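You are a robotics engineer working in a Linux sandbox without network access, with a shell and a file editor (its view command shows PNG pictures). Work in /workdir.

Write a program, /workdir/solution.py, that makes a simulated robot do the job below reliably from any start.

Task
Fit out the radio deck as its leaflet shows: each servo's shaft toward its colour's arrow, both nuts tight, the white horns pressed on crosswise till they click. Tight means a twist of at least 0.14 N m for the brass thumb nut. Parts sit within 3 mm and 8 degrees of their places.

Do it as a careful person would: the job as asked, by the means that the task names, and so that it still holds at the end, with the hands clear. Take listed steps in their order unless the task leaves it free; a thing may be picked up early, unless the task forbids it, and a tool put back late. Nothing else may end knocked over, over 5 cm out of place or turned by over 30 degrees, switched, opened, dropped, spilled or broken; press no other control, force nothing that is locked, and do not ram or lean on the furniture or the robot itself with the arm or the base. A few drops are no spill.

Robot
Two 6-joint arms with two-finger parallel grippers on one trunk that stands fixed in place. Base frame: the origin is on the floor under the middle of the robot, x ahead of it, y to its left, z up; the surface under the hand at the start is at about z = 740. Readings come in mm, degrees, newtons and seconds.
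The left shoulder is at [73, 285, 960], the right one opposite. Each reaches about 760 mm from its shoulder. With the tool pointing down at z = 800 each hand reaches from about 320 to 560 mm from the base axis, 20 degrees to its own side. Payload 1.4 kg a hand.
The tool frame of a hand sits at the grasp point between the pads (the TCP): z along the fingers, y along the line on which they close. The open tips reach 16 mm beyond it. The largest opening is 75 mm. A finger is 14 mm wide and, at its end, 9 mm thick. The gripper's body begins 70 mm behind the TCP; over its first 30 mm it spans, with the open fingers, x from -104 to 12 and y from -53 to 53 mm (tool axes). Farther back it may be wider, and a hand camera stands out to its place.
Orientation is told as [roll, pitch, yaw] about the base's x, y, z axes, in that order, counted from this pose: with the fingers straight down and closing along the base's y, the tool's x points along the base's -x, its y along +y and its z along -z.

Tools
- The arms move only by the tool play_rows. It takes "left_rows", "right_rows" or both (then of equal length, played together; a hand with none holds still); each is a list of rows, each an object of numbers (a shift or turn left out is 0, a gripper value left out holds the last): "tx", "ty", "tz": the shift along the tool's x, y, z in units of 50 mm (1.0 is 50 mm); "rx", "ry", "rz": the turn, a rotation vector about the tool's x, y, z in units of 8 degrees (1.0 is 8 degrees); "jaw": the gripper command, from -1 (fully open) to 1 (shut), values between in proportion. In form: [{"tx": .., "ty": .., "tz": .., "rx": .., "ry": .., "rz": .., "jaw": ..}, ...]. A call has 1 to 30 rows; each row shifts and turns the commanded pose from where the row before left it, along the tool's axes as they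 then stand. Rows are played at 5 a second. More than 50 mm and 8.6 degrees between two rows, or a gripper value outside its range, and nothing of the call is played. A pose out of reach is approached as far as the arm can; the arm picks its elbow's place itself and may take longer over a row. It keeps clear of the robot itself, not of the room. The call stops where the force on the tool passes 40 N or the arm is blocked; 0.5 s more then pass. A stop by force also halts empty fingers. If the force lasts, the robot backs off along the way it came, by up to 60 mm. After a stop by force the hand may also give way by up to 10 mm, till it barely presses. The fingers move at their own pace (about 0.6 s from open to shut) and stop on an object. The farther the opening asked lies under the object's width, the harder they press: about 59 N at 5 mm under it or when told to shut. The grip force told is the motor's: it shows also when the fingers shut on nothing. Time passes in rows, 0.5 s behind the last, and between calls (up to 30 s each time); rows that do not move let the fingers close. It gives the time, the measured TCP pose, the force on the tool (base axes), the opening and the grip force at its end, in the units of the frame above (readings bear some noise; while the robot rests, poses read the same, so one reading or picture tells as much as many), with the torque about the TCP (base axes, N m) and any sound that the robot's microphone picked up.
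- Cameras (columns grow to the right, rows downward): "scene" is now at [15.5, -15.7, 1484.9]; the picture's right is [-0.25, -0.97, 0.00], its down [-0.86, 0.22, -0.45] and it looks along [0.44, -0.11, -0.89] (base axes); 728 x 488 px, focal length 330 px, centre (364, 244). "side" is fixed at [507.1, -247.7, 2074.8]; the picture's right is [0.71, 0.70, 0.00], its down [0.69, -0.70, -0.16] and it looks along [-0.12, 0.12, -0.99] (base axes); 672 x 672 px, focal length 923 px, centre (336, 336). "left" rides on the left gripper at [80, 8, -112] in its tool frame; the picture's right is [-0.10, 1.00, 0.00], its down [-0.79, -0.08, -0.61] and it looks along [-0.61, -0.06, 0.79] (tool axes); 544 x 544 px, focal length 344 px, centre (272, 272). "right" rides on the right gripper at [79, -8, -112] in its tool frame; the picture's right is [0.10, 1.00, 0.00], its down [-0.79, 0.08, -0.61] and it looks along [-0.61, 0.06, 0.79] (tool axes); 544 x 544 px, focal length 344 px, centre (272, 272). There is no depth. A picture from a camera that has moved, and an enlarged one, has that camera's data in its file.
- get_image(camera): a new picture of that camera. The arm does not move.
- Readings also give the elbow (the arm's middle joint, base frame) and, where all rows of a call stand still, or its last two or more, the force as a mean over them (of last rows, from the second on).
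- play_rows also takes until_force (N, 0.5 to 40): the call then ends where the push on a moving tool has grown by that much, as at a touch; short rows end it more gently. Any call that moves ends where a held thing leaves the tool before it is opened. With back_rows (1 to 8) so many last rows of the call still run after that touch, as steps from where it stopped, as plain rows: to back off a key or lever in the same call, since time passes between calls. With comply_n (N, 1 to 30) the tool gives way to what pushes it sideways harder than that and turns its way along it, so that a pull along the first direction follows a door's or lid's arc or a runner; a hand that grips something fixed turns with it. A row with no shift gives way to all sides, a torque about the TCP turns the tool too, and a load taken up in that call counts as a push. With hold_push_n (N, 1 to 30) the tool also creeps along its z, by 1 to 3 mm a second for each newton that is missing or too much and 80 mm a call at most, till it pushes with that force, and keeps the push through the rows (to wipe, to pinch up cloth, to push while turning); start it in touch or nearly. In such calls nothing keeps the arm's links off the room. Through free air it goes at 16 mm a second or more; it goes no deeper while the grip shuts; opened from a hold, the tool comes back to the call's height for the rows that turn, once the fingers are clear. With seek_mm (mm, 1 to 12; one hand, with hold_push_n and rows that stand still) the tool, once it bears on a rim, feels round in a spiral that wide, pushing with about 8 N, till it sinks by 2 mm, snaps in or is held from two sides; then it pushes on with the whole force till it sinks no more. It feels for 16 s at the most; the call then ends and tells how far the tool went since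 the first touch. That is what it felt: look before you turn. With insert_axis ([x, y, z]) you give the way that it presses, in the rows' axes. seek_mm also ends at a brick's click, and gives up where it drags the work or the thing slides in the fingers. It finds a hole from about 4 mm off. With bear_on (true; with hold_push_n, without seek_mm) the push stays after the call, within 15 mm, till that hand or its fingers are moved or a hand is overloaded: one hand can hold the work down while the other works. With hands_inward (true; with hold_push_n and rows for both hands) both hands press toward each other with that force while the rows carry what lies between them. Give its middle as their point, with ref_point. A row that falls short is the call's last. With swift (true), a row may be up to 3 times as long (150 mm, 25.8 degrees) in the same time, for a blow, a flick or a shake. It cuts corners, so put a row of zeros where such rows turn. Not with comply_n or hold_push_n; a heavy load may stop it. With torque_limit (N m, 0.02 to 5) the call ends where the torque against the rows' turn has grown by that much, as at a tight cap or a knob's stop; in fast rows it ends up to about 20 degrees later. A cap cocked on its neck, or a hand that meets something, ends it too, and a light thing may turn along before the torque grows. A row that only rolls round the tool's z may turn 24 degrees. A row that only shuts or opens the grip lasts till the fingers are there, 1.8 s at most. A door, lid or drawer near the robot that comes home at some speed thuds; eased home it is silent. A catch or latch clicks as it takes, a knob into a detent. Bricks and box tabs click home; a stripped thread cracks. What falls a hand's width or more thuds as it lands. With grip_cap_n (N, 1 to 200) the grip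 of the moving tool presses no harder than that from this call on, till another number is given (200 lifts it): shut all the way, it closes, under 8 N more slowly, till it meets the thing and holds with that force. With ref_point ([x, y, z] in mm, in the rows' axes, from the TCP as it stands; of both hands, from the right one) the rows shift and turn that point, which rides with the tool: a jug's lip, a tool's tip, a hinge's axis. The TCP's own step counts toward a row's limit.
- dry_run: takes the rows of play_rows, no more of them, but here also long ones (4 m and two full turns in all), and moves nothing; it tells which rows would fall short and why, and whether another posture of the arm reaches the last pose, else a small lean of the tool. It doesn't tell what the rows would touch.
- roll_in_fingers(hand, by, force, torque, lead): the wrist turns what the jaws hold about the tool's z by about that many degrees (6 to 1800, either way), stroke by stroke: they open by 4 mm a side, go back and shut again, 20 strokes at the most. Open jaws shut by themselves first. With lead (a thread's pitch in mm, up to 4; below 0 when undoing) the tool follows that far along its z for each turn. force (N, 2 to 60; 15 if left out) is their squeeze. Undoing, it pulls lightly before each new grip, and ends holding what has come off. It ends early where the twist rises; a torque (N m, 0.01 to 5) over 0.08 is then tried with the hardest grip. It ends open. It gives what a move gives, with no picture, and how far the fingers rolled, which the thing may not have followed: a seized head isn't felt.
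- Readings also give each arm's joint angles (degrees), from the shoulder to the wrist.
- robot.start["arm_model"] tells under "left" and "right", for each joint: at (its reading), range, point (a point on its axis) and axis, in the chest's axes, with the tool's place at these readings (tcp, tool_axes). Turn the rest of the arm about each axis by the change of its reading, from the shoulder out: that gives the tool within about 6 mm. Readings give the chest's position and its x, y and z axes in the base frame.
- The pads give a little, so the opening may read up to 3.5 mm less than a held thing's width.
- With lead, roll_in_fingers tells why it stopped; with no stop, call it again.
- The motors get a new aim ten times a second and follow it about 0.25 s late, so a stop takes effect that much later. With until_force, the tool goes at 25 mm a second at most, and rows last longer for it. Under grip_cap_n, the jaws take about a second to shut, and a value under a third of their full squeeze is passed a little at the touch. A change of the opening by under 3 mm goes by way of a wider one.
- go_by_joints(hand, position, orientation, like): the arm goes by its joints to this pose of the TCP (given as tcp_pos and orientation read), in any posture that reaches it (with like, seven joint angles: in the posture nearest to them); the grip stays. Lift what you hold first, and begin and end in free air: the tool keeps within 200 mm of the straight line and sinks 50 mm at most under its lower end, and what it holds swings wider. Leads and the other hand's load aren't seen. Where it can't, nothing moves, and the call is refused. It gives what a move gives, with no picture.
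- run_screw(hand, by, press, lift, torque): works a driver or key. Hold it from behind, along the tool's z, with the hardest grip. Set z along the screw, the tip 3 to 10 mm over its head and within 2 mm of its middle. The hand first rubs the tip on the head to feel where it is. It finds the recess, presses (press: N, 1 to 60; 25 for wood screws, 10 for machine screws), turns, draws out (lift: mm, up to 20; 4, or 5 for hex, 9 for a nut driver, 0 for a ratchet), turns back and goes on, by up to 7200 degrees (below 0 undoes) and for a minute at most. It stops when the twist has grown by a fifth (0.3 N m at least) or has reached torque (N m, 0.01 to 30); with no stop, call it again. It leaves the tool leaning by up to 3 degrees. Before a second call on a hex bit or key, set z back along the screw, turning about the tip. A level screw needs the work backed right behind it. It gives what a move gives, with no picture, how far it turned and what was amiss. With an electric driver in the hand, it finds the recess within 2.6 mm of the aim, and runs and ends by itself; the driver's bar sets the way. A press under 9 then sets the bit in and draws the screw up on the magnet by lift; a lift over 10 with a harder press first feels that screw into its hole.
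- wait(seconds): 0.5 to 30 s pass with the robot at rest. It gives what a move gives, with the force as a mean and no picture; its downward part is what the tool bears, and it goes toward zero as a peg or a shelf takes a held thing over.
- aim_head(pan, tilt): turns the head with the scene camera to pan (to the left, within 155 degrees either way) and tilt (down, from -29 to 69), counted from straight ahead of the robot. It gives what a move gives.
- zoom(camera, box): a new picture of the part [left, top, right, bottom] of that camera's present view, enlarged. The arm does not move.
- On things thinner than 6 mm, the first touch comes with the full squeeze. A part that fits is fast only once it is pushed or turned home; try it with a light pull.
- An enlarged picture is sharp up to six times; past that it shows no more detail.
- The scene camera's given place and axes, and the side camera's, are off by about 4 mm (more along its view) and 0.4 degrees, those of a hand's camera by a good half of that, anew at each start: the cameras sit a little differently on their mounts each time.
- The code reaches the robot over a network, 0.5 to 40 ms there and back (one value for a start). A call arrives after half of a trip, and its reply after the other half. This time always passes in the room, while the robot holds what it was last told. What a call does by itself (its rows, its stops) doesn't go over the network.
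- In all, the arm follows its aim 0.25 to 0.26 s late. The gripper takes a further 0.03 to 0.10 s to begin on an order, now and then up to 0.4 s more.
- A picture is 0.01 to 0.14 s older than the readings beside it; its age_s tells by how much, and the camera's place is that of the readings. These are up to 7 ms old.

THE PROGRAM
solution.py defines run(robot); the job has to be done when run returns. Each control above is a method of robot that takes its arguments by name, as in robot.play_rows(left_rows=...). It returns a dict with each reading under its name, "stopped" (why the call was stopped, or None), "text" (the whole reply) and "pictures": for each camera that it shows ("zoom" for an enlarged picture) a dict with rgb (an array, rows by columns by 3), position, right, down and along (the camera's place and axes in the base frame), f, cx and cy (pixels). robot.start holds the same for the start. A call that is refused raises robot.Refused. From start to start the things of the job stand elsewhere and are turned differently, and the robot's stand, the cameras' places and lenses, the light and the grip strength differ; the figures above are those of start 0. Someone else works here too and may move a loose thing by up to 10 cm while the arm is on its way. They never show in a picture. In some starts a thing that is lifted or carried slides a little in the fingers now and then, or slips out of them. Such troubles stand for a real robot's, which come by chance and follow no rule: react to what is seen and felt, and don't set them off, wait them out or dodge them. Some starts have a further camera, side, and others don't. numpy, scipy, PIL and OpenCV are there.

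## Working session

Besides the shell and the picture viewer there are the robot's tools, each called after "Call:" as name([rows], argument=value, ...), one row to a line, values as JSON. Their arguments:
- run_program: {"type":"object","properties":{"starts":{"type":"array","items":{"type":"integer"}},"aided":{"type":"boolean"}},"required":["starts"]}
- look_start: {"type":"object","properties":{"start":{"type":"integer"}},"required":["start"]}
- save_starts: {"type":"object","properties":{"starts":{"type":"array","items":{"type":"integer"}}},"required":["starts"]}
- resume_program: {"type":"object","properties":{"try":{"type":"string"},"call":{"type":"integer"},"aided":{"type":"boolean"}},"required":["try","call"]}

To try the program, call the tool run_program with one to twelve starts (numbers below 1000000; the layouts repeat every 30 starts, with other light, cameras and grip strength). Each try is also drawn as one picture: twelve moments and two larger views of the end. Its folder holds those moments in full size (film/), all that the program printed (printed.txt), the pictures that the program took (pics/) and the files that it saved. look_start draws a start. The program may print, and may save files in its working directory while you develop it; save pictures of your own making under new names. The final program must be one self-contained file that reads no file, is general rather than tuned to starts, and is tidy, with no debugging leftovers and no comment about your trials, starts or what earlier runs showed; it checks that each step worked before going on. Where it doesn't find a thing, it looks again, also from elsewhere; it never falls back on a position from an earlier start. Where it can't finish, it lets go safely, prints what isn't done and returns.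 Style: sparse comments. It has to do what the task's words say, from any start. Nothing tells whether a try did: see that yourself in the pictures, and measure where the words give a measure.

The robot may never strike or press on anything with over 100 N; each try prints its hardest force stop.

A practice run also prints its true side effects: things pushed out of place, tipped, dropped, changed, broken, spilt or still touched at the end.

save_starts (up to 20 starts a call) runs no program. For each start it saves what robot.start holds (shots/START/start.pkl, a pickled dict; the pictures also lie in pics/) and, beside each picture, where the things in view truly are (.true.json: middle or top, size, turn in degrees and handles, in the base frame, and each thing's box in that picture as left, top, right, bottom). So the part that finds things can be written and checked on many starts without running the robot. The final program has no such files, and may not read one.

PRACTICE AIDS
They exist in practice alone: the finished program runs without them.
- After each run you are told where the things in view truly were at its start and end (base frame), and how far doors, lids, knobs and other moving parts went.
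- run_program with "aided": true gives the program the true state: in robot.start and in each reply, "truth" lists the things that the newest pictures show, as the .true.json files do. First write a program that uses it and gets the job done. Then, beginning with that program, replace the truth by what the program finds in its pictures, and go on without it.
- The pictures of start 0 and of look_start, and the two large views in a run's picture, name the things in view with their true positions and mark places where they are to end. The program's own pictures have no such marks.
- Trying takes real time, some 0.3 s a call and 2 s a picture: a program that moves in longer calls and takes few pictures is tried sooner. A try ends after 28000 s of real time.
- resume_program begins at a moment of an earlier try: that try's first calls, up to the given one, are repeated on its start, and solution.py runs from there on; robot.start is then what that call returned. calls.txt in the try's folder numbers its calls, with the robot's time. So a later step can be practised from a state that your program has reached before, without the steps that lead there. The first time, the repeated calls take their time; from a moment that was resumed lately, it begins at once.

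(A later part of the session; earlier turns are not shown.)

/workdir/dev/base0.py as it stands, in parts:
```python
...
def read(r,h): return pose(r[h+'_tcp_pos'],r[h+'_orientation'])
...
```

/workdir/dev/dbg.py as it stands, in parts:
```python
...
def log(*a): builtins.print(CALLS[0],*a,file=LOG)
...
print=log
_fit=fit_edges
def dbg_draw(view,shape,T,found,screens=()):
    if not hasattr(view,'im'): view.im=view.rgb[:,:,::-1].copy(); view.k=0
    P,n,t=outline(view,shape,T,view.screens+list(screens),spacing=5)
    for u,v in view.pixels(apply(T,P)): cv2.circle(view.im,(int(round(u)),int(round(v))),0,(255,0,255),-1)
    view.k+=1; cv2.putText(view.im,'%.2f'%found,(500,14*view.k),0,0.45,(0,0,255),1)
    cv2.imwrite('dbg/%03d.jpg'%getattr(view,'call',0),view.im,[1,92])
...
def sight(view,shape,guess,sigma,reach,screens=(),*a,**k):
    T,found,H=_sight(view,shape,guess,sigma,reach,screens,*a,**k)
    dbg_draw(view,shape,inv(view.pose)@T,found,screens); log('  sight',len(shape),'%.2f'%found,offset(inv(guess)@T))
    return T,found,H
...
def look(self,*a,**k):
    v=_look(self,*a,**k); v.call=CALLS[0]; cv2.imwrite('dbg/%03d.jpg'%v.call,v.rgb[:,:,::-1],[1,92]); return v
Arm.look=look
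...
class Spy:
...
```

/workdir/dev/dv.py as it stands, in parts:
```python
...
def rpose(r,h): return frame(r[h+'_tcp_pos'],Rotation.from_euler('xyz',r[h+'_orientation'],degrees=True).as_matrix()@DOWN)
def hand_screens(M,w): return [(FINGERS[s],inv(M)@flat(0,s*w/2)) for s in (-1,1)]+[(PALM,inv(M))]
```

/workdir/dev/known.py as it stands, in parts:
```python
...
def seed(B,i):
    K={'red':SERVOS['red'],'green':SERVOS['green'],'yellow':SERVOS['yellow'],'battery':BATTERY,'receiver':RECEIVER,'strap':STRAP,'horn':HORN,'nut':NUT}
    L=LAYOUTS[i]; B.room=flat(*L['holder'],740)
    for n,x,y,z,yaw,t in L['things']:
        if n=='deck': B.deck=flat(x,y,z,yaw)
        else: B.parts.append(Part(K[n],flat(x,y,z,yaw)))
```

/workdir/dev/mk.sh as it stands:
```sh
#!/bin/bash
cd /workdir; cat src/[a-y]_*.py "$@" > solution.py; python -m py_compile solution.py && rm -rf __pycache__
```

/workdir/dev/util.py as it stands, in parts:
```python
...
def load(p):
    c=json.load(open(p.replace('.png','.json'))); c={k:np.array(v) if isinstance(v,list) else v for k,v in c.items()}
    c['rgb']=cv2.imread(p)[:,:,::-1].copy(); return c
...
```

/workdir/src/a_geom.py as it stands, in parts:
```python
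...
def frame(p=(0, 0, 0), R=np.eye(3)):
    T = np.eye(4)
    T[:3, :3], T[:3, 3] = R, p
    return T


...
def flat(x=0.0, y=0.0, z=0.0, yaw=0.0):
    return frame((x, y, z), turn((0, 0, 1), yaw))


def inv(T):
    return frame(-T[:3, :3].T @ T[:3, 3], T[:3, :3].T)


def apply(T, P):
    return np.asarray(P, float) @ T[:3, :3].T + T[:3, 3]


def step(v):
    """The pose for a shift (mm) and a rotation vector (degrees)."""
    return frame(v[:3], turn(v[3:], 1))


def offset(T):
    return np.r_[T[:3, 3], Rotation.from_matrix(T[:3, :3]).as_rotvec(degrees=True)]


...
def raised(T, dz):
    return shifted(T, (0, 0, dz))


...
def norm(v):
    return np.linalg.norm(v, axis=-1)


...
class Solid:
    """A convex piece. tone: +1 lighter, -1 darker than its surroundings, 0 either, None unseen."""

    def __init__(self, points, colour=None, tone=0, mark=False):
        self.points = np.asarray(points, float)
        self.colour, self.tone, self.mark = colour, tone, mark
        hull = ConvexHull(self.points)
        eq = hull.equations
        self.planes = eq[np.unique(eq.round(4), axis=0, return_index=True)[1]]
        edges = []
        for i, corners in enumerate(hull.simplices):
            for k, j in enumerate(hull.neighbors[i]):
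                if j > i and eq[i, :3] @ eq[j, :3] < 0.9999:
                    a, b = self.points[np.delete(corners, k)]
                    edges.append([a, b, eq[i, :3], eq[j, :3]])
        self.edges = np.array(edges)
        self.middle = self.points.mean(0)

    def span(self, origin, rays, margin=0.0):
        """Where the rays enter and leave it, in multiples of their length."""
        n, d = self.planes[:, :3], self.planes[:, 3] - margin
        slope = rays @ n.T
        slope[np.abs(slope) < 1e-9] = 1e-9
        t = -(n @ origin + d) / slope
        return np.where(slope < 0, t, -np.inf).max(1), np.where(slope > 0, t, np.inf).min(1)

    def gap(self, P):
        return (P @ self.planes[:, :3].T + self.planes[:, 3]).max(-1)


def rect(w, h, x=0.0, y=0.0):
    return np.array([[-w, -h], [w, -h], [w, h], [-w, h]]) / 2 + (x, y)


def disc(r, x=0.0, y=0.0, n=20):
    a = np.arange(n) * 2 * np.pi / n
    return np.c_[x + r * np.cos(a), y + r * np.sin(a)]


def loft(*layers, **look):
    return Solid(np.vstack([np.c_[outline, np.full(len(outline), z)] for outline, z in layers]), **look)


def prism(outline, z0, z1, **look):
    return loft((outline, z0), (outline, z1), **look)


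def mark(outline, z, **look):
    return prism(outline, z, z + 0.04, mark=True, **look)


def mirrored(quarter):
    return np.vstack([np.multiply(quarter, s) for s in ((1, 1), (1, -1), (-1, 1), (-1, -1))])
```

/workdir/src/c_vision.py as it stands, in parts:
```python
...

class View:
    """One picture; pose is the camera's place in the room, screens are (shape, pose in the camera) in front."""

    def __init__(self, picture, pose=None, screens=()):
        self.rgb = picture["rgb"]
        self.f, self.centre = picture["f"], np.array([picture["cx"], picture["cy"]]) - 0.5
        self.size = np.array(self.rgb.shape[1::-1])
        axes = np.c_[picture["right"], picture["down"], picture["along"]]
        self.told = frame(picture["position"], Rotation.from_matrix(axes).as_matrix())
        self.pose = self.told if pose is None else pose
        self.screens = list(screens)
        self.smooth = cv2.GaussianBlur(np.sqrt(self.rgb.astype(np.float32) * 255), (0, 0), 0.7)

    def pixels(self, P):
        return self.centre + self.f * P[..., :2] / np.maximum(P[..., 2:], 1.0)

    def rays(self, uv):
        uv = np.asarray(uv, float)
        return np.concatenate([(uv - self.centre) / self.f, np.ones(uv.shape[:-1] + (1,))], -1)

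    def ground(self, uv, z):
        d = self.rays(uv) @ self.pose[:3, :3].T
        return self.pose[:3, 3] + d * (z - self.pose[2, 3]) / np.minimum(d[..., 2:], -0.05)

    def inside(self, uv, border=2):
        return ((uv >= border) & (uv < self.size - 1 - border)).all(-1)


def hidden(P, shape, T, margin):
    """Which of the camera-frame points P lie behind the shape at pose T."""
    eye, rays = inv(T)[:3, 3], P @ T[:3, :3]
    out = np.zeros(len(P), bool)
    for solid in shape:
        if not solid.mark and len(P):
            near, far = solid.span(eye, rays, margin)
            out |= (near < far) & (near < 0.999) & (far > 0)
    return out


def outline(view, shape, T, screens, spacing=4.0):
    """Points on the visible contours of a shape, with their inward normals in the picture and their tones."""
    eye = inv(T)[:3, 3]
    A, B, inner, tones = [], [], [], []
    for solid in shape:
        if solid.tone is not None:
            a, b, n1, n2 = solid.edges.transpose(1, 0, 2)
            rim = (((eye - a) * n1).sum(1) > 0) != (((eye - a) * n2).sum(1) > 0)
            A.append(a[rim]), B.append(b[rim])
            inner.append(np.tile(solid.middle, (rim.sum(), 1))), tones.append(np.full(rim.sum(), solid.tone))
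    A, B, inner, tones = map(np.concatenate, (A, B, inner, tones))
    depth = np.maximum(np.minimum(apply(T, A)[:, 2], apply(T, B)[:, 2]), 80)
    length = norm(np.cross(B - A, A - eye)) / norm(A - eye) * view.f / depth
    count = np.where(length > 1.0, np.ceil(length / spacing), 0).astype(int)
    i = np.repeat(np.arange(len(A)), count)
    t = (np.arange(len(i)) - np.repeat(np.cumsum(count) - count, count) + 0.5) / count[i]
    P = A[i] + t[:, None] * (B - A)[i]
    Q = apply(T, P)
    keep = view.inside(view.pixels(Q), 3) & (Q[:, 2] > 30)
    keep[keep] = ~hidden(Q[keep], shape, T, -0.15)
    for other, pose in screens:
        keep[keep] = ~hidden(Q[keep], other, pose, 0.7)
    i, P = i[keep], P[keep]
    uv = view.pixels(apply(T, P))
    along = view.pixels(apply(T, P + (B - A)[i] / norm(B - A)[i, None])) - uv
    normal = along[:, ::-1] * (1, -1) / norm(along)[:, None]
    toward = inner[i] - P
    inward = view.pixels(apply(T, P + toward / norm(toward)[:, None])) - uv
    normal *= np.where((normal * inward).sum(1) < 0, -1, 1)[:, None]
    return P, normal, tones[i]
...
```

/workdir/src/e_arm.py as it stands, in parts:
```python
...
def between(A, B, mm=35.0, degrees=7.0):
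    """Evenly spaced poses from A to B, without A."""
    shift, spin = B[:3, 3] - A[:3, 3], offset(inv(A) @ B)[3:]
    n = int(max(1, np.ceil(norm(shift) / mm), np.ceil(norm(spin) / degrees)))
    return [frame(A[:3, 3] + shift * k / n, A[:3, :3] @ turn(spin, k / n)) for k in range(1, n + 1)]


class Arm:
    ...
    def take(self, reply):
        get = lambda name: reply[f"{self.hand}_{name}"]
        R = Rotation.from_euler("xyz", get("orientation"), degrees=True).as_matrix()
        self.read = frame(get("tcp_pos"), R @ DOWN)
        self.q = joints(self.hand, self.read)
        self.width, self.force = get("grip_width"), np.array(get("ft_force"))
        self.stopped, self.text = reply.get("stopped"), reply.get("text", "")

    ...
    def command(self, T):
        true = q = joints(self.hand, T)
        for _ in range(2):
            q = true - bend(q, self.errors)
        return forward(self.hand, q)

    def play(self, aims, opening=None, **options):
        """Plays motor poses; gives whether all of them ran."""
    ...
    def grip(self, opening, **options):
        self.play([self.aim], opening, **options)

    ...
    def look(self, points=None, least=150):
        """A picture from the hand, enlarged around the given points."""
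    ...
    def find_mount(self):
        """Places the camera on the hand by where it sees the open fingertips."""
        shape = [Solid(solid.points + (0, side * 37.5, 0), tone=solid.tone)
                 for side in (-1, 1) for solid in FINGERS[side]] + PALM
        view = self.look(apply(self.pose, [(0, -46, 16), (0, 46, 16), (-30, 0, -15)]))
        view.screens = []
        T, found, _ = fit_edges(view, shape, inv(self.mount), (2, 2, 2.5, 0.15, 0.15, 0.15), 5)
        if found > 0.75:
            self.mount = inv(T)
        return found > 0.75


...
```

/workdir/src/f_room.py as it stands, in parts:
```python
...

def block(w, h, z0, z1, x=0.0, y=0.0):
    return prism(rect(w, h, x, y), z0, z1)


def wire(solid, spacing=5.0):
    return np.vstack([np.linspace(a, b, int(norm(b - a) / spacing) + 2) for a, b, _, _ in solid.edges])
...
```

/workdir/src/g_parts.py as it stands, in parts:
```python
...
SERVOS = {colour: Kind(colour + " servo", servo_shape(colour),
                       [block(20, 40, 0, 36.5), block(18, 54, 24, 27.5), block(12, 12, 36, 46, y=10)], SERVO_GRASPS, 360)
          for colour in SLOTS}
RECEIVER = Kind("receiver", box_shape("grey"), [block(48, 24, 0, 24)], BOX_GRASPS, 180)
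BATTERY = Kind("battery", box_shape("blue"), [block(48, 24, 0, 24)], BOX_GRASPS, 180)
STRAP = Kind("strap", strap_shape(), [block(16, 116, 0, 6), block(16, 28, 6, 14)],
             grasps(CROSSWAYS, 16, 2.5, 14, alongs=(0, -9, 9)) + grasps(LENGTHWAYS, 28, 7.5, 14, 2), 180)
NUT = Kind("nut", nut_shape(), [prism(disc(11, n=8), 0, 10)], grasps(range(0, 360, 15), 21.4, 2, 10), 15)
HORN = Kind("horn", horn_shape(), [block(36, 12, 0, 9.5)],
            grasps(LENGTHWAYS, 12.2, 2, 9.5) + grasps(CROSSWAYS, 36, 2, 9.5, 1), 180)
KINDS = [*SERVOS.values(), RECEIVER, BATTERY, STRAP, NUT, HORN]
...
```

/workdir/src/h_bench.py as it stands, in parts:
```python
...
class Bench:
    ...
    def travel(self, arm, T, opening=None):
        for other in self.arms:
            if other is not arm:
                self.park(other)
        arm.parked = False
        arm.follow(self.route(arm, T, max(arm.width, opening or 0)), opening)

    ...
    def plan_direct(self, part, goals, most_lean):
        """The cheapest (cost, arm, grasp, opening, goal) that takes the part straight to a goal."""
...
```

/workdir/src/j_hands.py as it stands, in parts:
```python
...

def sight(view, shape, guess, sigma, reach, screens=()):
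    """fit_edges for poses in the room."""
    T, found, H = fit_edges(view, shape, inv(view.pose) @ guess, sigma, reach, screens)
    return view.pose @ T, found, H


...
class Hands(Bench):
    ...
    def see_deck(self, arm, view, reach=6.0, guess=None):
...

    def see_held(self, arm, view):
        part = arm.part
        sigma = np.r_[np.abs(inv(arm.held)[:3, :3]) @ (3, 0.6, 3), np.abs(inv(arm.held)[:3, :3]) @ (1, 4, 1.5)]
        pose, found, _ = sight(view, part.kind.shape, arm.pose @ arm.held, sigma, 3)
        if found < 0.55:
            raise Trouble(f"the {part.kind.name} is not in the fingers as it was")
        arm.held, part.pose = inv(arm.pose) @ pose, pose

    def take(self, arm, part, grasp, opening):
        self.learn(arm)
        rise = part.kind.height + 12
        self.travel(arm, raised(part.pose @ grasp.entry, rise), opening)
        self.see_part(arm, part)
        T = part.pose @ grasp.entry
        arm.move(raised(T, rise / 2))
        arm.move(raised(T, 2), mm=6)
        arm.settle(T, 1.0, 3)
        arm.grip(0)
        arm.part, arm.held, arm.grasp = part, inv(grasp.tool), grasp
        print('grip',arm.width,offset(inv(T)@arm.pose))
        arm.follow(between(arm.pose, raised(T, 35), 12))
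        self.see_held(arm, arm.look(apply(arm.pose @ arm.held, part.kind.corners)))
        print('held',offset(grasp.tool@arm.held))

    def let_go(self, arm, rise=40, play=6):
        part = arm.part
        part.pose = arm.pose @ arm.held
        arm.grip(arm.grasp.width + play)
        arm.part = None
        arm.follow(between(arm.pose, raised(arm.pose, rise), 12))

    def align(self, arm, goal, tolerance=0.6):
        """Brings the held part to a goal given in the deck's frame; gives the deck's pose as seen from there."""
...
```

View /workdir/tmp/m.png

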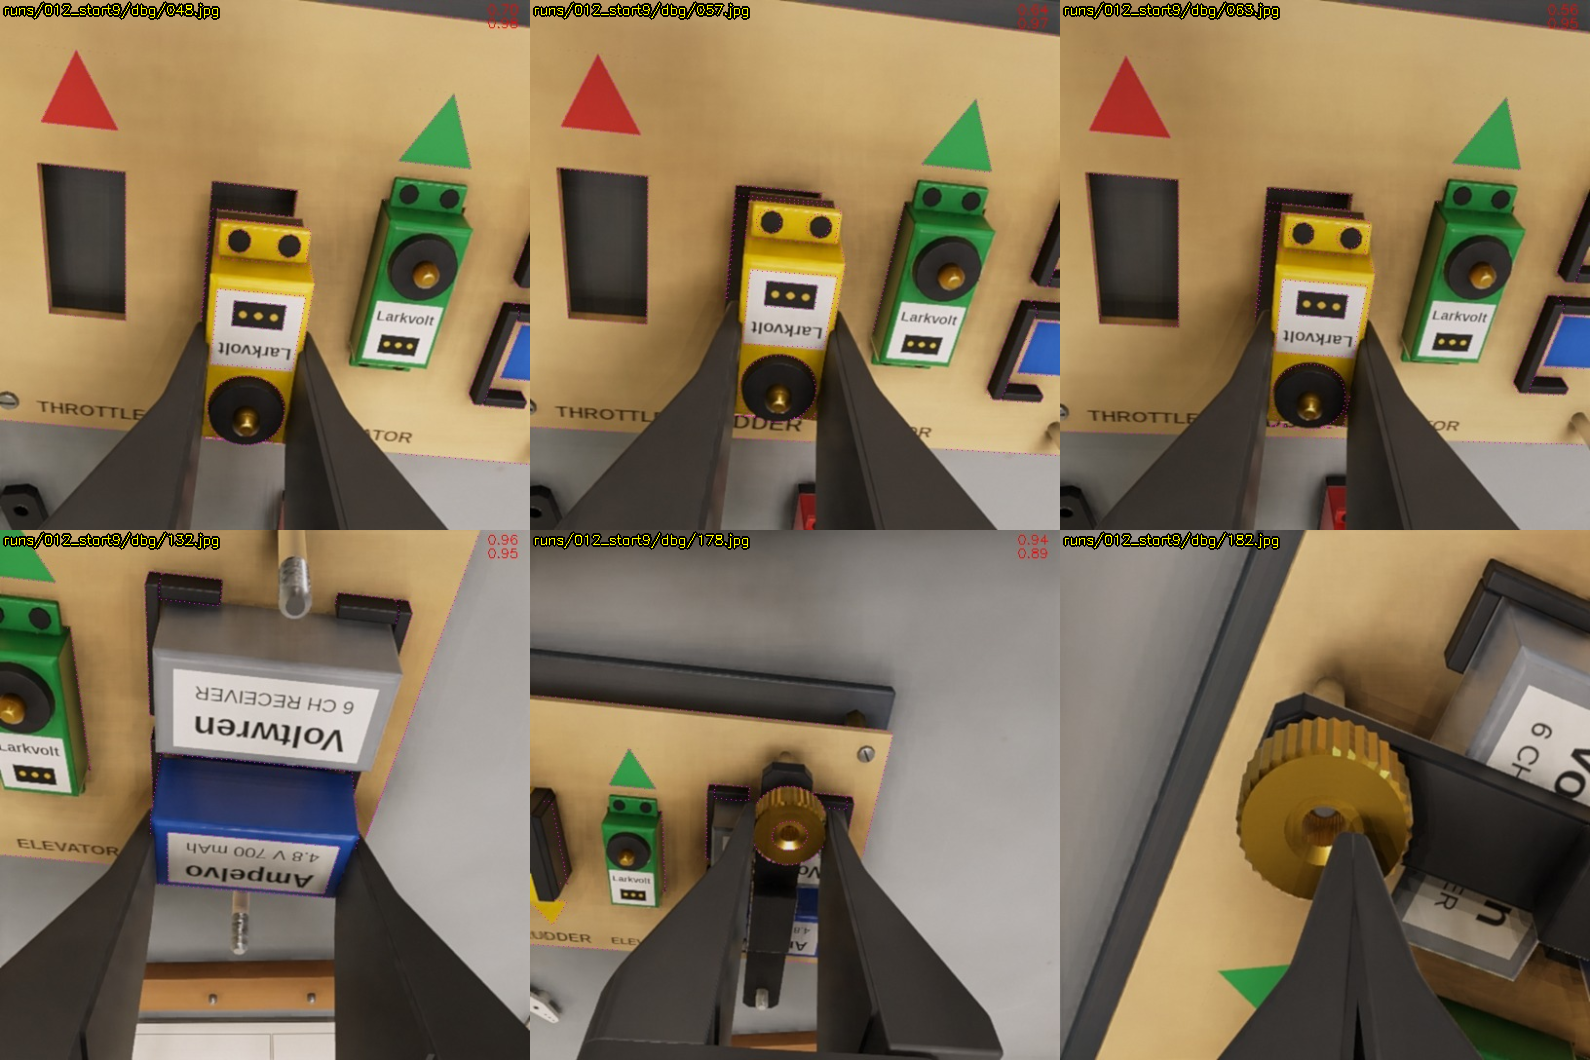

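```bash
cd /workdir; ls runs/012_start9/pics | sed -n '8,16p'; cat runs/012_start9/pics/$(ls runs/012_start9/pics | grep json | sed -n 9p); head -8 runs/012_start9/calls.txt; du -sh runs/012_start9; df -h /workdir | tail -1
```

```text
000_side.png
004_zoom.json
004_zoom.png
005_right.json
005_right.png
007_right.json
007_right.png
010_right.json
010_right.png
{"position": [205.4, -158.8, 1048.6], "right": [0.3053, 0.9522, -0.0053], "down": [0.7625, -0.2411, 0.6004], "along": [0.5703, -0.1873, -0.7997], "f": 343.9, "cx": 272.0, "cy": 272.0, "age_s": 0.035}1 4.8 s play_rows
2 7.0 s play_rows
3 7.1 s zoom
4 7.2 s get_image
5 9.8 s play_rows
6 9.8 s get_image
7 12.2 s play_rows
8 12.3 s get_image
84M	runs/012_start9
/dev/vda        252G  2.1G   80G   3% /
```

```bash
cd /workdir && python - <<'E'
s=open('/workdir/src/a_geom.py').read()
s=s.replace('''    """A convex piece. tone: +1 lighter, -1 darker than its surroundings, 0 either, None unseen."""

    def __init__(self, points, colour=None, tone=0, mark=False):
        self.points = np.asarray(points, float)
        self.colour, self.tone, self.mark = colour, tone, mark
''','''    """A convex piece. One without a colour only hides others; a mark is flat and hides nothing."""

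    def __init__(self, points, colour=None, mark=False):
        self.points = np.asarray(points, float)
        self.colour, self.mark = colour, mark
''')
s=s.replace('''def loft(*layers, **look):
    return Solid(np.vstack([np.c_[outline, np.full(len(outline), z)] for outline, z in layers]), **look)


def prism(outline, z0, z1, **look):
    return loft((outline, z0), (outline, z1), **look)


def mark(outline, z, **look):
    return prism(outline, z, z + 0.04, mark=True, **look)
''','''def loft(*layers, colour=None, mark=False):
    return Solid(np.vstack([np.c_[outline, np.full(len(outline), z)] for outline, z in layers]), colour, mark)


def prism(outline, z0, z1, colour=None):
    return loft((outline, z0), (outline, z1), colour=colour)


def block(w, h, z0, z1, x=0.0, y=0.0, colour=None):
    return prism(rect(w, h, x, y), z0, z1, colour)


def mark(outline, z, colour):
    return loft((outline, z), (outline, z + 0.04), colour=colour, mark=True)
''')
open('/workdir/src/a_geom.py','w').write(s)
s=open('/workdir/src/f_room.py').read()
s=s.replace('''def block(w, h, z0, z1, x=0.0, y=0.0):
    return prism(rect(w, h, x, y), z0, z1)


''','')
open('/workdir/src/f_room.py','w').write(s)
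s=open('/workdir/src/e_arm.py').read()
s=s.replace("tone=solid.tone","solid.colour")
open('/workdir/src/e_arm.py','w').write(s)
E
cat > src/b_models.py <<'E'


SLOTS = {"green": (12.0, 1), "yellow": (-30.0, -1), "red": (-72.0, 1)}
BED_X, BED_Y, STUD_Y = 68.0, 19.0, 48.0
DECK_TOP, STUD_TOP = 44.0, 82.0


def deck_shape():
    top = DECK_TOP
    shape = [block(224, 130, 0, 8), block(210, 119.9, top - 4.1, top, colour="wood"),
             mark(rect(40, 17.9, BED_X, -BED_Y), top + 0.2, "blue"), mark(rect(40, 17.9, BED_X, BED_Y), top + 0.2, "grey")]
    for colour, (x, side) in SLOTS.items():
        shape.append(mark(rect(20.85, 40.8, x), top, "black"))
        shape.append(mark([(x - 8.9, 30.1 * side), (x + 8.9, 30.1 * side), (x, 45.9 * side)], top + 0.2, colour))
    for side in (-1, 1):
        shape.append(prism(disc(2.5, BED_X, side * STUD_Y, 8), top, STUD_TOP))
        for end in (-1, 1):
            x, y = BED_X + 26.1 * end, side * BED_Y
            shape.append(block(2.8, 31, top, top + 5.7, x, y, "black"))
            shape += [block(12.5, 2.8, top, top + 5.7, x - 7.6 * end, y + dy, "black") for dy in (-14.1, 14.1)]
    return shape


def servo_shape(colour):
    shape = [loft((rect(20, 40), 5.7), (rect(20, 40), 35.2), (rect(18, 38), 36.2), colour=colour),
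             block(20, 40, 0, 5.7, colour="black"),
             prism(disc(8.25, 0, 10), 36.2, 39.1, "black"),
             loft((disc(2.9, 0, 10, 12), 39.1), (disc(2.9, 0, 10, 12), 43.5), (disc(1.3, 0, 10, 12), 46)),
             mark(rect(17.1, 17.1, 0, -9.3), 36.3, "white"),
             mark(rect(10.2, 5.5, 0, -12.9), 36.4, "black")]
    for end in (-1, 1):
        shape.append(block(18, 7, 24.5, 27, 0, 23.5 * end, colour))
        shape += [mark(disc(2.5, x, 23.9 * end, 10), 27.3, "black") for x in (-5, 5)]
    return shape


def box_shape(colour):
    return [loft((rect(48, 24), 0.8), (rect(48, 24), 22.8), (rect(45.6, 21.6), 24), colour=colour),
            mark(rect(40.1, 18.05), 24.1, "white")]


def strap_shape():
    return [prism(mirrored([(8, 55), (5, 58)]), 0, 6, "black"), block(15.4, 28, 6, 14, colour="black"),
            *[mark(disc(3.25, 0, y, 12), 6, "grey") for y in (-STUD_Y, STUD_Y)]]


def horn_shape():
    return [prism(mirrored([(0.6, 6.1), (16.4, 3.2), (17.6, 2.6), (18, 1.3)]), 5.9, 9.5, "white"),
            prism(disc(5.7), 0, 5.9), mark(disc(1.85, n=10), 9.5, "black"),
            *[mark(disc(0.8, x * end, 0, 6), 9.5, "black") for x in (8.4, 12.04, 15.68) for end in (-1, 1)]]


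def nut_shape():
    return [loft(*[(disc(r, n=24), z) for r, z in ((9.9, 0), (10.7, 0.8), (10.7, 9.2), (10.2, 10))], colour="yellow"),
            mark(disc(4.97, n=14), 10, "grey")]


def finger_shape(side):
    """In the tool's frame, with the pad at y = 0."""
    def piece(*layers, colour=None):
        return Solid([(x, y * side, z) for z, x0, x1, y0, y1 in layers for x in (x0, x1) for y in (y0, y1)], colour)
    return [piece((16, -6.2, 4.9, 0.55, 2.5), (15, -6.9, 5.6, 0.15, 2.9), (-60, -71.4, 5, 2.5, 16.8), colour="black"),
            piece((-9, -25, 6, 3, 7), (-52, -60, 6, 4, 26))]


DECK = deck_shape()
FINGERS = {side: finger_shape(side) for side in (-1, 1)}
PALM = [block(108, 130, -200, -53, -46)]
E
python - <<'E'
s=open('/workdir/src/c_vision.py').read()
a=s.index('def hidden(')
s=s[:a]+'''def hidden(P, shape, T, margin):
    """Which of the camera-frame points P lie behind the shape at pose T."""
    eye, rays = inv(T)[:3, 3], P @ T[:3, :3]
    out = np.zeros(len(P), bool)
    for solid in shape:
        if not solid.mark and len(P):
            near, far = solid.span(eye, rays, margin)
            out |= (near < far) & (near < 0.999) & (far > 0)
    return out


def outline(view, shape, T, screens, spacing=4.0):
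    """Points on the visible contours of a shape, with their inward normals in the picture and their colours."""
    eye = inv(T)[:3, 3]
    A, B, owner = [], [], []
    for k, solid in enumerate(shape):
        if solid.colour and not (solid.mark and eye[2] < solid.middle[2]):
            a, b, n1, n2 = solid.edges.transpose(1, 0, 2)
            rim = (((eye - a) * n1).sum(1) > 0) != (((eye - a) * n2).sum(1) > 0)
            A.append(a[rim]), B.append(b[rim]), owner.append(np.full(rim.sum(), k))
    A, B, owner = map(np.concatenate, (A, B, owner))
    depth = np.maximum(np.minimum(apply(T, A)[:, 2], apply(T, B)[:, 2]), 80)
    length = norm(np.cross(B - A, A - eye)) / norm(A - eye) * view.f / depth
    count = np.where(length > 1.0, np.ceil(length / spacing), 0).astype(int)
    i = np.repeat(np.arange(len(A)), count)
    t = (np.arange(len(i)) - np.repeat(np.cumsum(count) - count, count) + 0.5) / count[i]
    P, along, owner = A[i] + t[:, None] * (B - A)[i], (B - A)[i], owner[i]
    colours = np.array([COLOURS.index(solid.colour or "grey") for solid in shape])[owner]
    inward = np.cross(along, P - eye)
    inward *= (np.sign((inward * (np.array([solid.middle for solid in shape])[owner] - P)).sum(1)) / norm(inward))[:, None]
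    Q = apply(T, P)
    keep = view.inside(view.pixels(Q), 3) & (Q[:, 2] > 30)
    keep[keep] = ~hidden(Q[keep], shape, T, -0.15)
    for other, pose in screens:
        keep[keep] = ~hidden(Q[keep], other, pose, 0.7)
    for k, solid in enumerate(shape):
        twins = keep & (colours == COLOURS.index(solid.colour or "grey")) & (owner != k)
        if solid.colour and not solid.mark and twins.any():
            twins &= ~np.array([other.mark for other in shape])[owner]
            near, far = solid.span(eye, P[twins] - 0.3 * inward[twins] - eye)
            keep[twins] = near > far
    normal = (inward[keep] @ T[:3, :3].T)[:, :2]
    return P[keep], normal / norm(normal)[:, None], colours[keep]


def edge_candidates(view, uv, normal, colours, reach, keep=4):
    """The best edges across each contour point that have its colour inside: their distances (px) and weights."""
    s = np.arange(-reach - 3, reach + 4, dtype=np.float32)
    line = uv[:, None] + s[:, None] * normal[:, None]
    profile = 0
    for k in (-1.2, 0, 1.2):
        at = (line + k * (normal[:, ::-1] * (1, -1))[:, None]).astype(np.float32)
        profile = profile + cv2.remap(view.smooth, at[..., 0], at[..., 1], cv2.INTER_LINEAR,
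                                      borderMode=cv2.BORDER_REPLICATE) / 3
    g = norm(profile[:, 3:-1] - profile[:, 1:-3])
    left, mid, right = g[:, :-2], g[:, 1:-1], g[:, 2:]
    shade = shades(profile)[np.arange(len(uv)), :, colours]
    fits = np.clip(shade[:, 5:-1] - shade[:, 1:-5] + (colours == 0)[:, None], 0, 1)
    where = s[3:-3] + 0.5 * (left - right) / np.minimum(left - 2 * mid + right, -1e-3)
    weight = np.where((mid >= left) & (mid > right) & (mid > 4), fits * mid ** 2 / (mid ** 2 + 15.0 ** 2), 0)
    best = np.argsort(-weight, axis=1)[:, :keep]
    return np.take_along_axis(where, best, 1), np.take_along_axis(weight, best, 1)


def fit_edges(view, shape, T0, sigma, reach, screens=(), start=None, axes=np.eye(3)):
    """Refines a pose in the camera's frame. sigma: how far it may lie from T0, along and about the given axes.

    Gives the pose, the share of its contour that was found, and what the picture tells of it (6 x 6)."""
    basis = np.kron(np.eye(2), axes)
    prior = basis @ np.diag(1 / np.asarray(sigma, float) ** 2) @ basis.T
    T = T0 if start is None else start
    screens = view.screens + list(screens)
    scale = view.f / np.clip(T[2, 3], 120, 2000)
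    grain = np.hypot(0.5, 0.12 * scale)
    reach = max(5 * grain, reach * scale)
    while True:
        P, normal, colours = outline(view, shape, T, screens)
        if len(P) < 8:
            return T, 0.0, np.zeros((6, 6))
        uv0 = view.pixels(apply(T, P))
        where, weight = edge_candidates(view, uv0, normal, colours, int(np.ceil(reach)))
        final = reach <= 5 * grain
        for width in np.geomspace(reach * 0.6, 1.4 * grain if final else reach * 0.25, 5):
            Q = apply(T, P)
            uv = view.pixels(Q)
            d = where - ((uv - uv0) * normal).sum(1)[:, None]
            like = weight * np.exp(-0.5 * (d / width) ** 2)
            like /= like.sum(1, keepdims=True) + 0.15
            w = like.sum(1)
            r = (like * d).sum(1) / (w + 1e-9)
            g = np.c_[normal * view.f, -((uv - view.centre) * normal).sum(1)] / Q[:, 2:] @ T[:3, :3]
            J = np.c_[g, np.radians(np.cross(P, g))]
            w = w * min(1.0, 30 / len(P)) / max(grain, 0.4 * width) ** 2
            H = J.T @ (J * w[:, None])
            T = T @ step(np.linalg.solve(H + prior, J.T @ (w * r) - prior @ offset(inv(T0) @ T)))
        if final:
            return T, float(((np.abs(d) < 2.5 * grain) & (weight > 0.08)).any(1).mean()), H
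        reach = max(5 * grain, reach * 0.45)
'''
s=s.replace('''class View:''','''COLOURS = ["grey", "black", "white", "red", "green", "blue", "yellow", "wood"]


def shades(smooth):
    """How much there is of each of COLOURS, in steps that make a clear edge; the first is always nil."""
    L = np.log(smooth ** 2 / 255 + 8)
    r, g, b = np.moveaxis(L, -1, 0)
    return np.stack([0 * r, -L.max(-1) / 0.25, L.min(-1) / 0.05, (r - g) / 0.3, (g - r) / 0.25, (b - r) / 0.3,
                     (g - b) / 0.3, (r - b) / 0.1], -1)


class View:''')
open('/workdir/src/c_vision.py','w').write(s)

s=open('/workdir/src/j_hands.py').read()
s=s.replace('''def sight(view, shape, guess, sigma, reach, screens=()):
    """fit_edges for poses in the room."""
    T, found, H = fit_edges(view, shape, inv(view.pose) @ guess, sigma, reach, screens)''','''def sight(view, shape, guess, sigma, reach, screens=(), axes=np.eye(3)):
    """fit_edges for poses in the room."""
    T, found, H = fit_edges(view, shape, inv(view.pose) @ guess, sigma, reach, screens, axes=axes)''')
s=s.replace('''    def see_held(self, arm, view):
        part = arm.part
        sigma = np.r_[np.abs(inv(arm.held)[:3, :3]) @ (3, 0.6, 3), np.abs(inv(arm.held)[:3, :3]) @ (1, 4, 1.5)]
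        pose, found, _ = sight(view, part.kind.shape, arm.pose @ arm.held, sigma, 3)''','''    def see_held(self, arm, view, first=False):
        """Between the pads a part can only slide and swing in their plane."""
        part = arm.part
        sigma = (2, 0.6, 2, 0.7, 2, 1.2) if first else (0.7, 0.1, 0.7, 0.1, 1.0, 0.3)
        pose, found, _ = sight(view, part.kind.shape, arm.pose @ arm.held, sigma, 3, axes=arm.held[:3, :3].T)''')
s=s.replace("part.kind.corners)))\n        print('held'","part.kind.corners)), first=True)\n        print('held'")
open('/workdir/src/j_hands.py','w').write(s)

s=open('/workdir/dev/dbg.py').read()
s=s.replace('''    dbg_draw(view,shape,inv(view.pose)@T,found,screens); log(''','''    pickle.dump((getattr(view,'call',0),view.pose,view.f,view.centre,[(shape_name(a),b) for a,b in view.screens],shape_name(shape),guess,sigma,reach,[(shape_name(a),b) for a,b in screens],a,k,T,found),DUMP); DUMP.flush()
    dbg_draw(view,shape,inv(view.pose)@T,found,screens); log(''').replace("log('  sight',len(shape),","log('  sight',shape_name(shape),")
s=s.replace("cv2.imwrite('dbg/%03d.jpg'%v.call,v.rgb[:,:,::-1],[1,92]); return v","cv2.imwrite('dbg/%03d.jpg'%v.call,v.rgb[:,:,::-1],[1,92]); cv2.imwrite('dbg/r%03d.png'%v.call,v.rgb[:,:,::-1]); return v")
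s=s.replace("_fit=fit_edges\n","""DUMP=open('sights.pkl','wb')
SHAPES={'deck':DECK,'palm':PALM,'f-1':FINGERS[-1],'f1':FINGERS[1],**{k.name:k.shape for k in KINDS}}
def shape_name(s): return next((n for n,x in SHAPES.items() if x is s),'?')
""")
open('/workdir/dev/dbg.py','w').write(s)
E
cat > dev/e7.py <<'E'
def fetch(B,kind,g,ml=25):
    goals=[B.deck@g@flat(yaw=a) for a in range(0,360,kind.period)]
    d,part=min([(B.plan_direct(p,goals,ml),p) for p in B.parts if p.kind is kind and not p.fitted],key=lambda a:a[0][0])
    cost,arm,grasp,opening,goal=d; log('====',kind.name,cost,grasp.width,grasp.lean); g=inv(B.deck)@goal
    B.take(arm,part,grasp,opening); return arm,part,g
def run(robot):
    global VERBOSE
    B=Hands(Spy(robot)); seed(B,9)
    J=[(SERVOS[c],flat(x,0,18.7,0 if s>0 else 180),25.3) for c,(x,s) in SLOTS.items()]+[(RECEIVER,flat(BED_X,BED_Y,DECK_TOP),6),(BATTERY,flat(BED_X,-BED_Y,DECK_TOP),6),(STRAP,flat(BED_X,0,DECK_TOP+24),14)]
    rel=lambda: offset(inv(D@g)@arm.pose@arm.held)
    for kind,g,depth in J:
        arm,part,g=fetch(B,kind,g)
        B.travel(arm,raised(B.deck@g@inv(arm.held),depth+6))
        D=B.align(arm,raised(g,depth+3),0.8)
        arm.play(between(arm.aim,raised(arm.aim,depth-6-rel()[2]),2)); log('rel',rel(),arm.force)
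        if rel()[2]>depth-2:
            arm.play([arm.aim]*3,hold_push_n=10,seek_mm=3); log('rel',rel())
        arm.play(between(arm.aim,raised(arm.aim,-3-rel()[2]),3)); log('rel',rel(),arm.force)
        B.let_go(arm); part.fitted=True
        v=arm.look(); D=B.see_deck(arm,v); part.pose=sight(v,part.kind.shape,D@g,(2,2,3,2,2,2),4)[0]; log('final',offset(inv(D@g)@part.pose))
    arm,part,g=fetch(B,NUT,flat(BED_X,STUD_Y,DECK_TOP+30),0)
    B.travel(arm,raised(B.deck@g@inv(arm.held),8+6))
    D=B.align(arm,raised(g,8+3),0.8)
    VERBOSE=True
    arm.play(between(arm.aim,raised(arm.aim,2-rel()[2]),2)); log('rel',rel())
    z=3.5
    def at(a,z): return D@g@flat(z=z,yaw=a)@inv(arm.held)
    a0=0
    for i in range(10):
        for a1,a2 in ((a0,15),(15,-75)) if i else ((0,-75),):
            arm.play([arm.command(at(a,z)) for a in np.linspace(a1,a2,int(abs(a2-a1)/7)+2)[1:]],torque_limit=0.25); log('rel',rel())
            if arm.stopped: break
        a2=rel()[5]
        arm.grip(30); a0=90
        arm.play([arm.command(at(a,z)) for a in np.linspace(a2,a0,26)[1:]])
        v=arm.look(apply(D@g,NUT.corners)); P=sight(v,NUT.shape,D@g@flat(z=z+1),(1,1,3,1,1,1),3)[0]; e=offset(inv(D@g)@P); log('nut',e,'rel',rel())
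        z=max(z-0.4,0)
        arm.grip(0,grip_cap_n=20)
    arm.grip(30,grip_cap_n=200); B.let_go(arm); part.fitted=True
    arm,part,g=fetch(B,NUT,flat(BED_X,-STUD_Y,DECK_TOP+30),0)
    B.travel(arm,raised(B.deck@g@inv(arm.held),8+6))
    D=B.align(arm,raised(g,8+3),0.8)
    arm.play(between(arm.aim,raised(arm.aim,3-rel()[2]),2)); log('rel',rel())
    for i in range(2):
        r=B.robot.roll_in_fingers(hand='right',by=900,force=15,torque=0.2,lead=1.0); arm.take(r); log('rel',rel()); arm.look(apply(D@g,NUT.corners))
    arm.aim=arm.read; arm.adrift=True; B.let_go(arm); part.fitted=True
    for c,(x,s) in SLOTS.items():
        arm,part,g=fetch(B,HORN,flat(x,10*s,18.7+39.1))
        B.travel(arm,raised(B.deck@g@inv(arm.held),7+6))
        D=B.align(arm,raised(g,7+3),0.8)
        arm.play(between(arm.aim,raised(arm.aim,3-rel()[2]),2)); log('rel',rel())
        for k in range(5):
            arm.play(between(arm.aim,raised(arm.aim,-3),1.5)); log('rel',rel())
            if 'click' in arm.text: break
        B.let_go(arm); part.fitted=True
        v=arm.look(apply(D@g,HORN.corners)); part.pose=sight(v,part.kind.shape,D@g,(2,2,3,2,2,5),4)[0]; log('final',offset(inv(D@g)@part.pose))
E
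dev/mk.sh dev/dbg.py dev/known.py dev/e7.py
cd dev && cat > t15.py <<'E'
from dv import *
for st in (2,32):
  D=flat(325,-170,740,-90)
  P={'green':(SERVOS['green'].shape,flat(480,-37,740,160)),'blue':(BATTERY.shape,flat(515,-293,740,71)),'receiver':(RECEIVER.shape,flat(323,-331,740,-20)),'strap':(STRAP.shape,flat(426,-360,740,169)),'horn':(HORN.shape,flat(454,-200,740,43)),'nut':(NUT.shape,flat(446,-140,740,0)),'deck':(DECK,D)}
  out=[];t=time.time()
  for n,r,p in pickle.load(open(f'/workdir/runs/008_start{st}/log.pkl','rb')):
    if n not in P: continue
    v=View(p); M=inv(rpose(r,'right'))@v.told; v.screens=hand_screens(M,r['right_grip_width'])
    T,s,H=fit_edges(v,P[n][0],inv(v.told)@P[n][1],[8,8,5,2,2,5],9); out.append('%s %.2f'%(n[:3],s))
  print(out,time.time()-t)
E
python t15.py
```

```text
['rec 0.98', 'rec 0.99', 'rec 0.99', 'str 1.00', 'str 0.96', 'str 0.97', 'blu 1.00', 'blu 1.00', 'blu 1.00', 'hor 0.98', 'hor 1.00', 'hor 0.99', 'hor 0.99', 'nut 1.00', 'nut 0.99', 'nut 1.00', 'gre 0.97', 'gre 0.98', 'gre 0.94', 'gre 0.96', 'dec 0.93', 'dec 0.98', 'dec 1.00', 'dec 0.92', 'dec 0.96', 'dec 0.99', 'dec 0.91'] 1.836683988571167
['rec 0.99', 'rec 1.00', 'rec 1.00', 'str 1.00', 'str 0.95', 'str 0.94', 'blu 1.00', 'blu 1.00', 'blu 1.00', 'hor 0.98', 'hor 1.00', 'hor 0.99', 'hor 1.00', 'nut 1.00', 'nut 1.00', 'nut 1.00', 'gre 0.97', 'gre 0.98', 'gre 0.93', 'gre 0.93', 'dec 0.96', 'dec 0.98', 'dec 1.00', 'dec 0.95', 'dec 0.99', 'dec 0.99', 'dec 0.97'] 1.8473589420318604
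```

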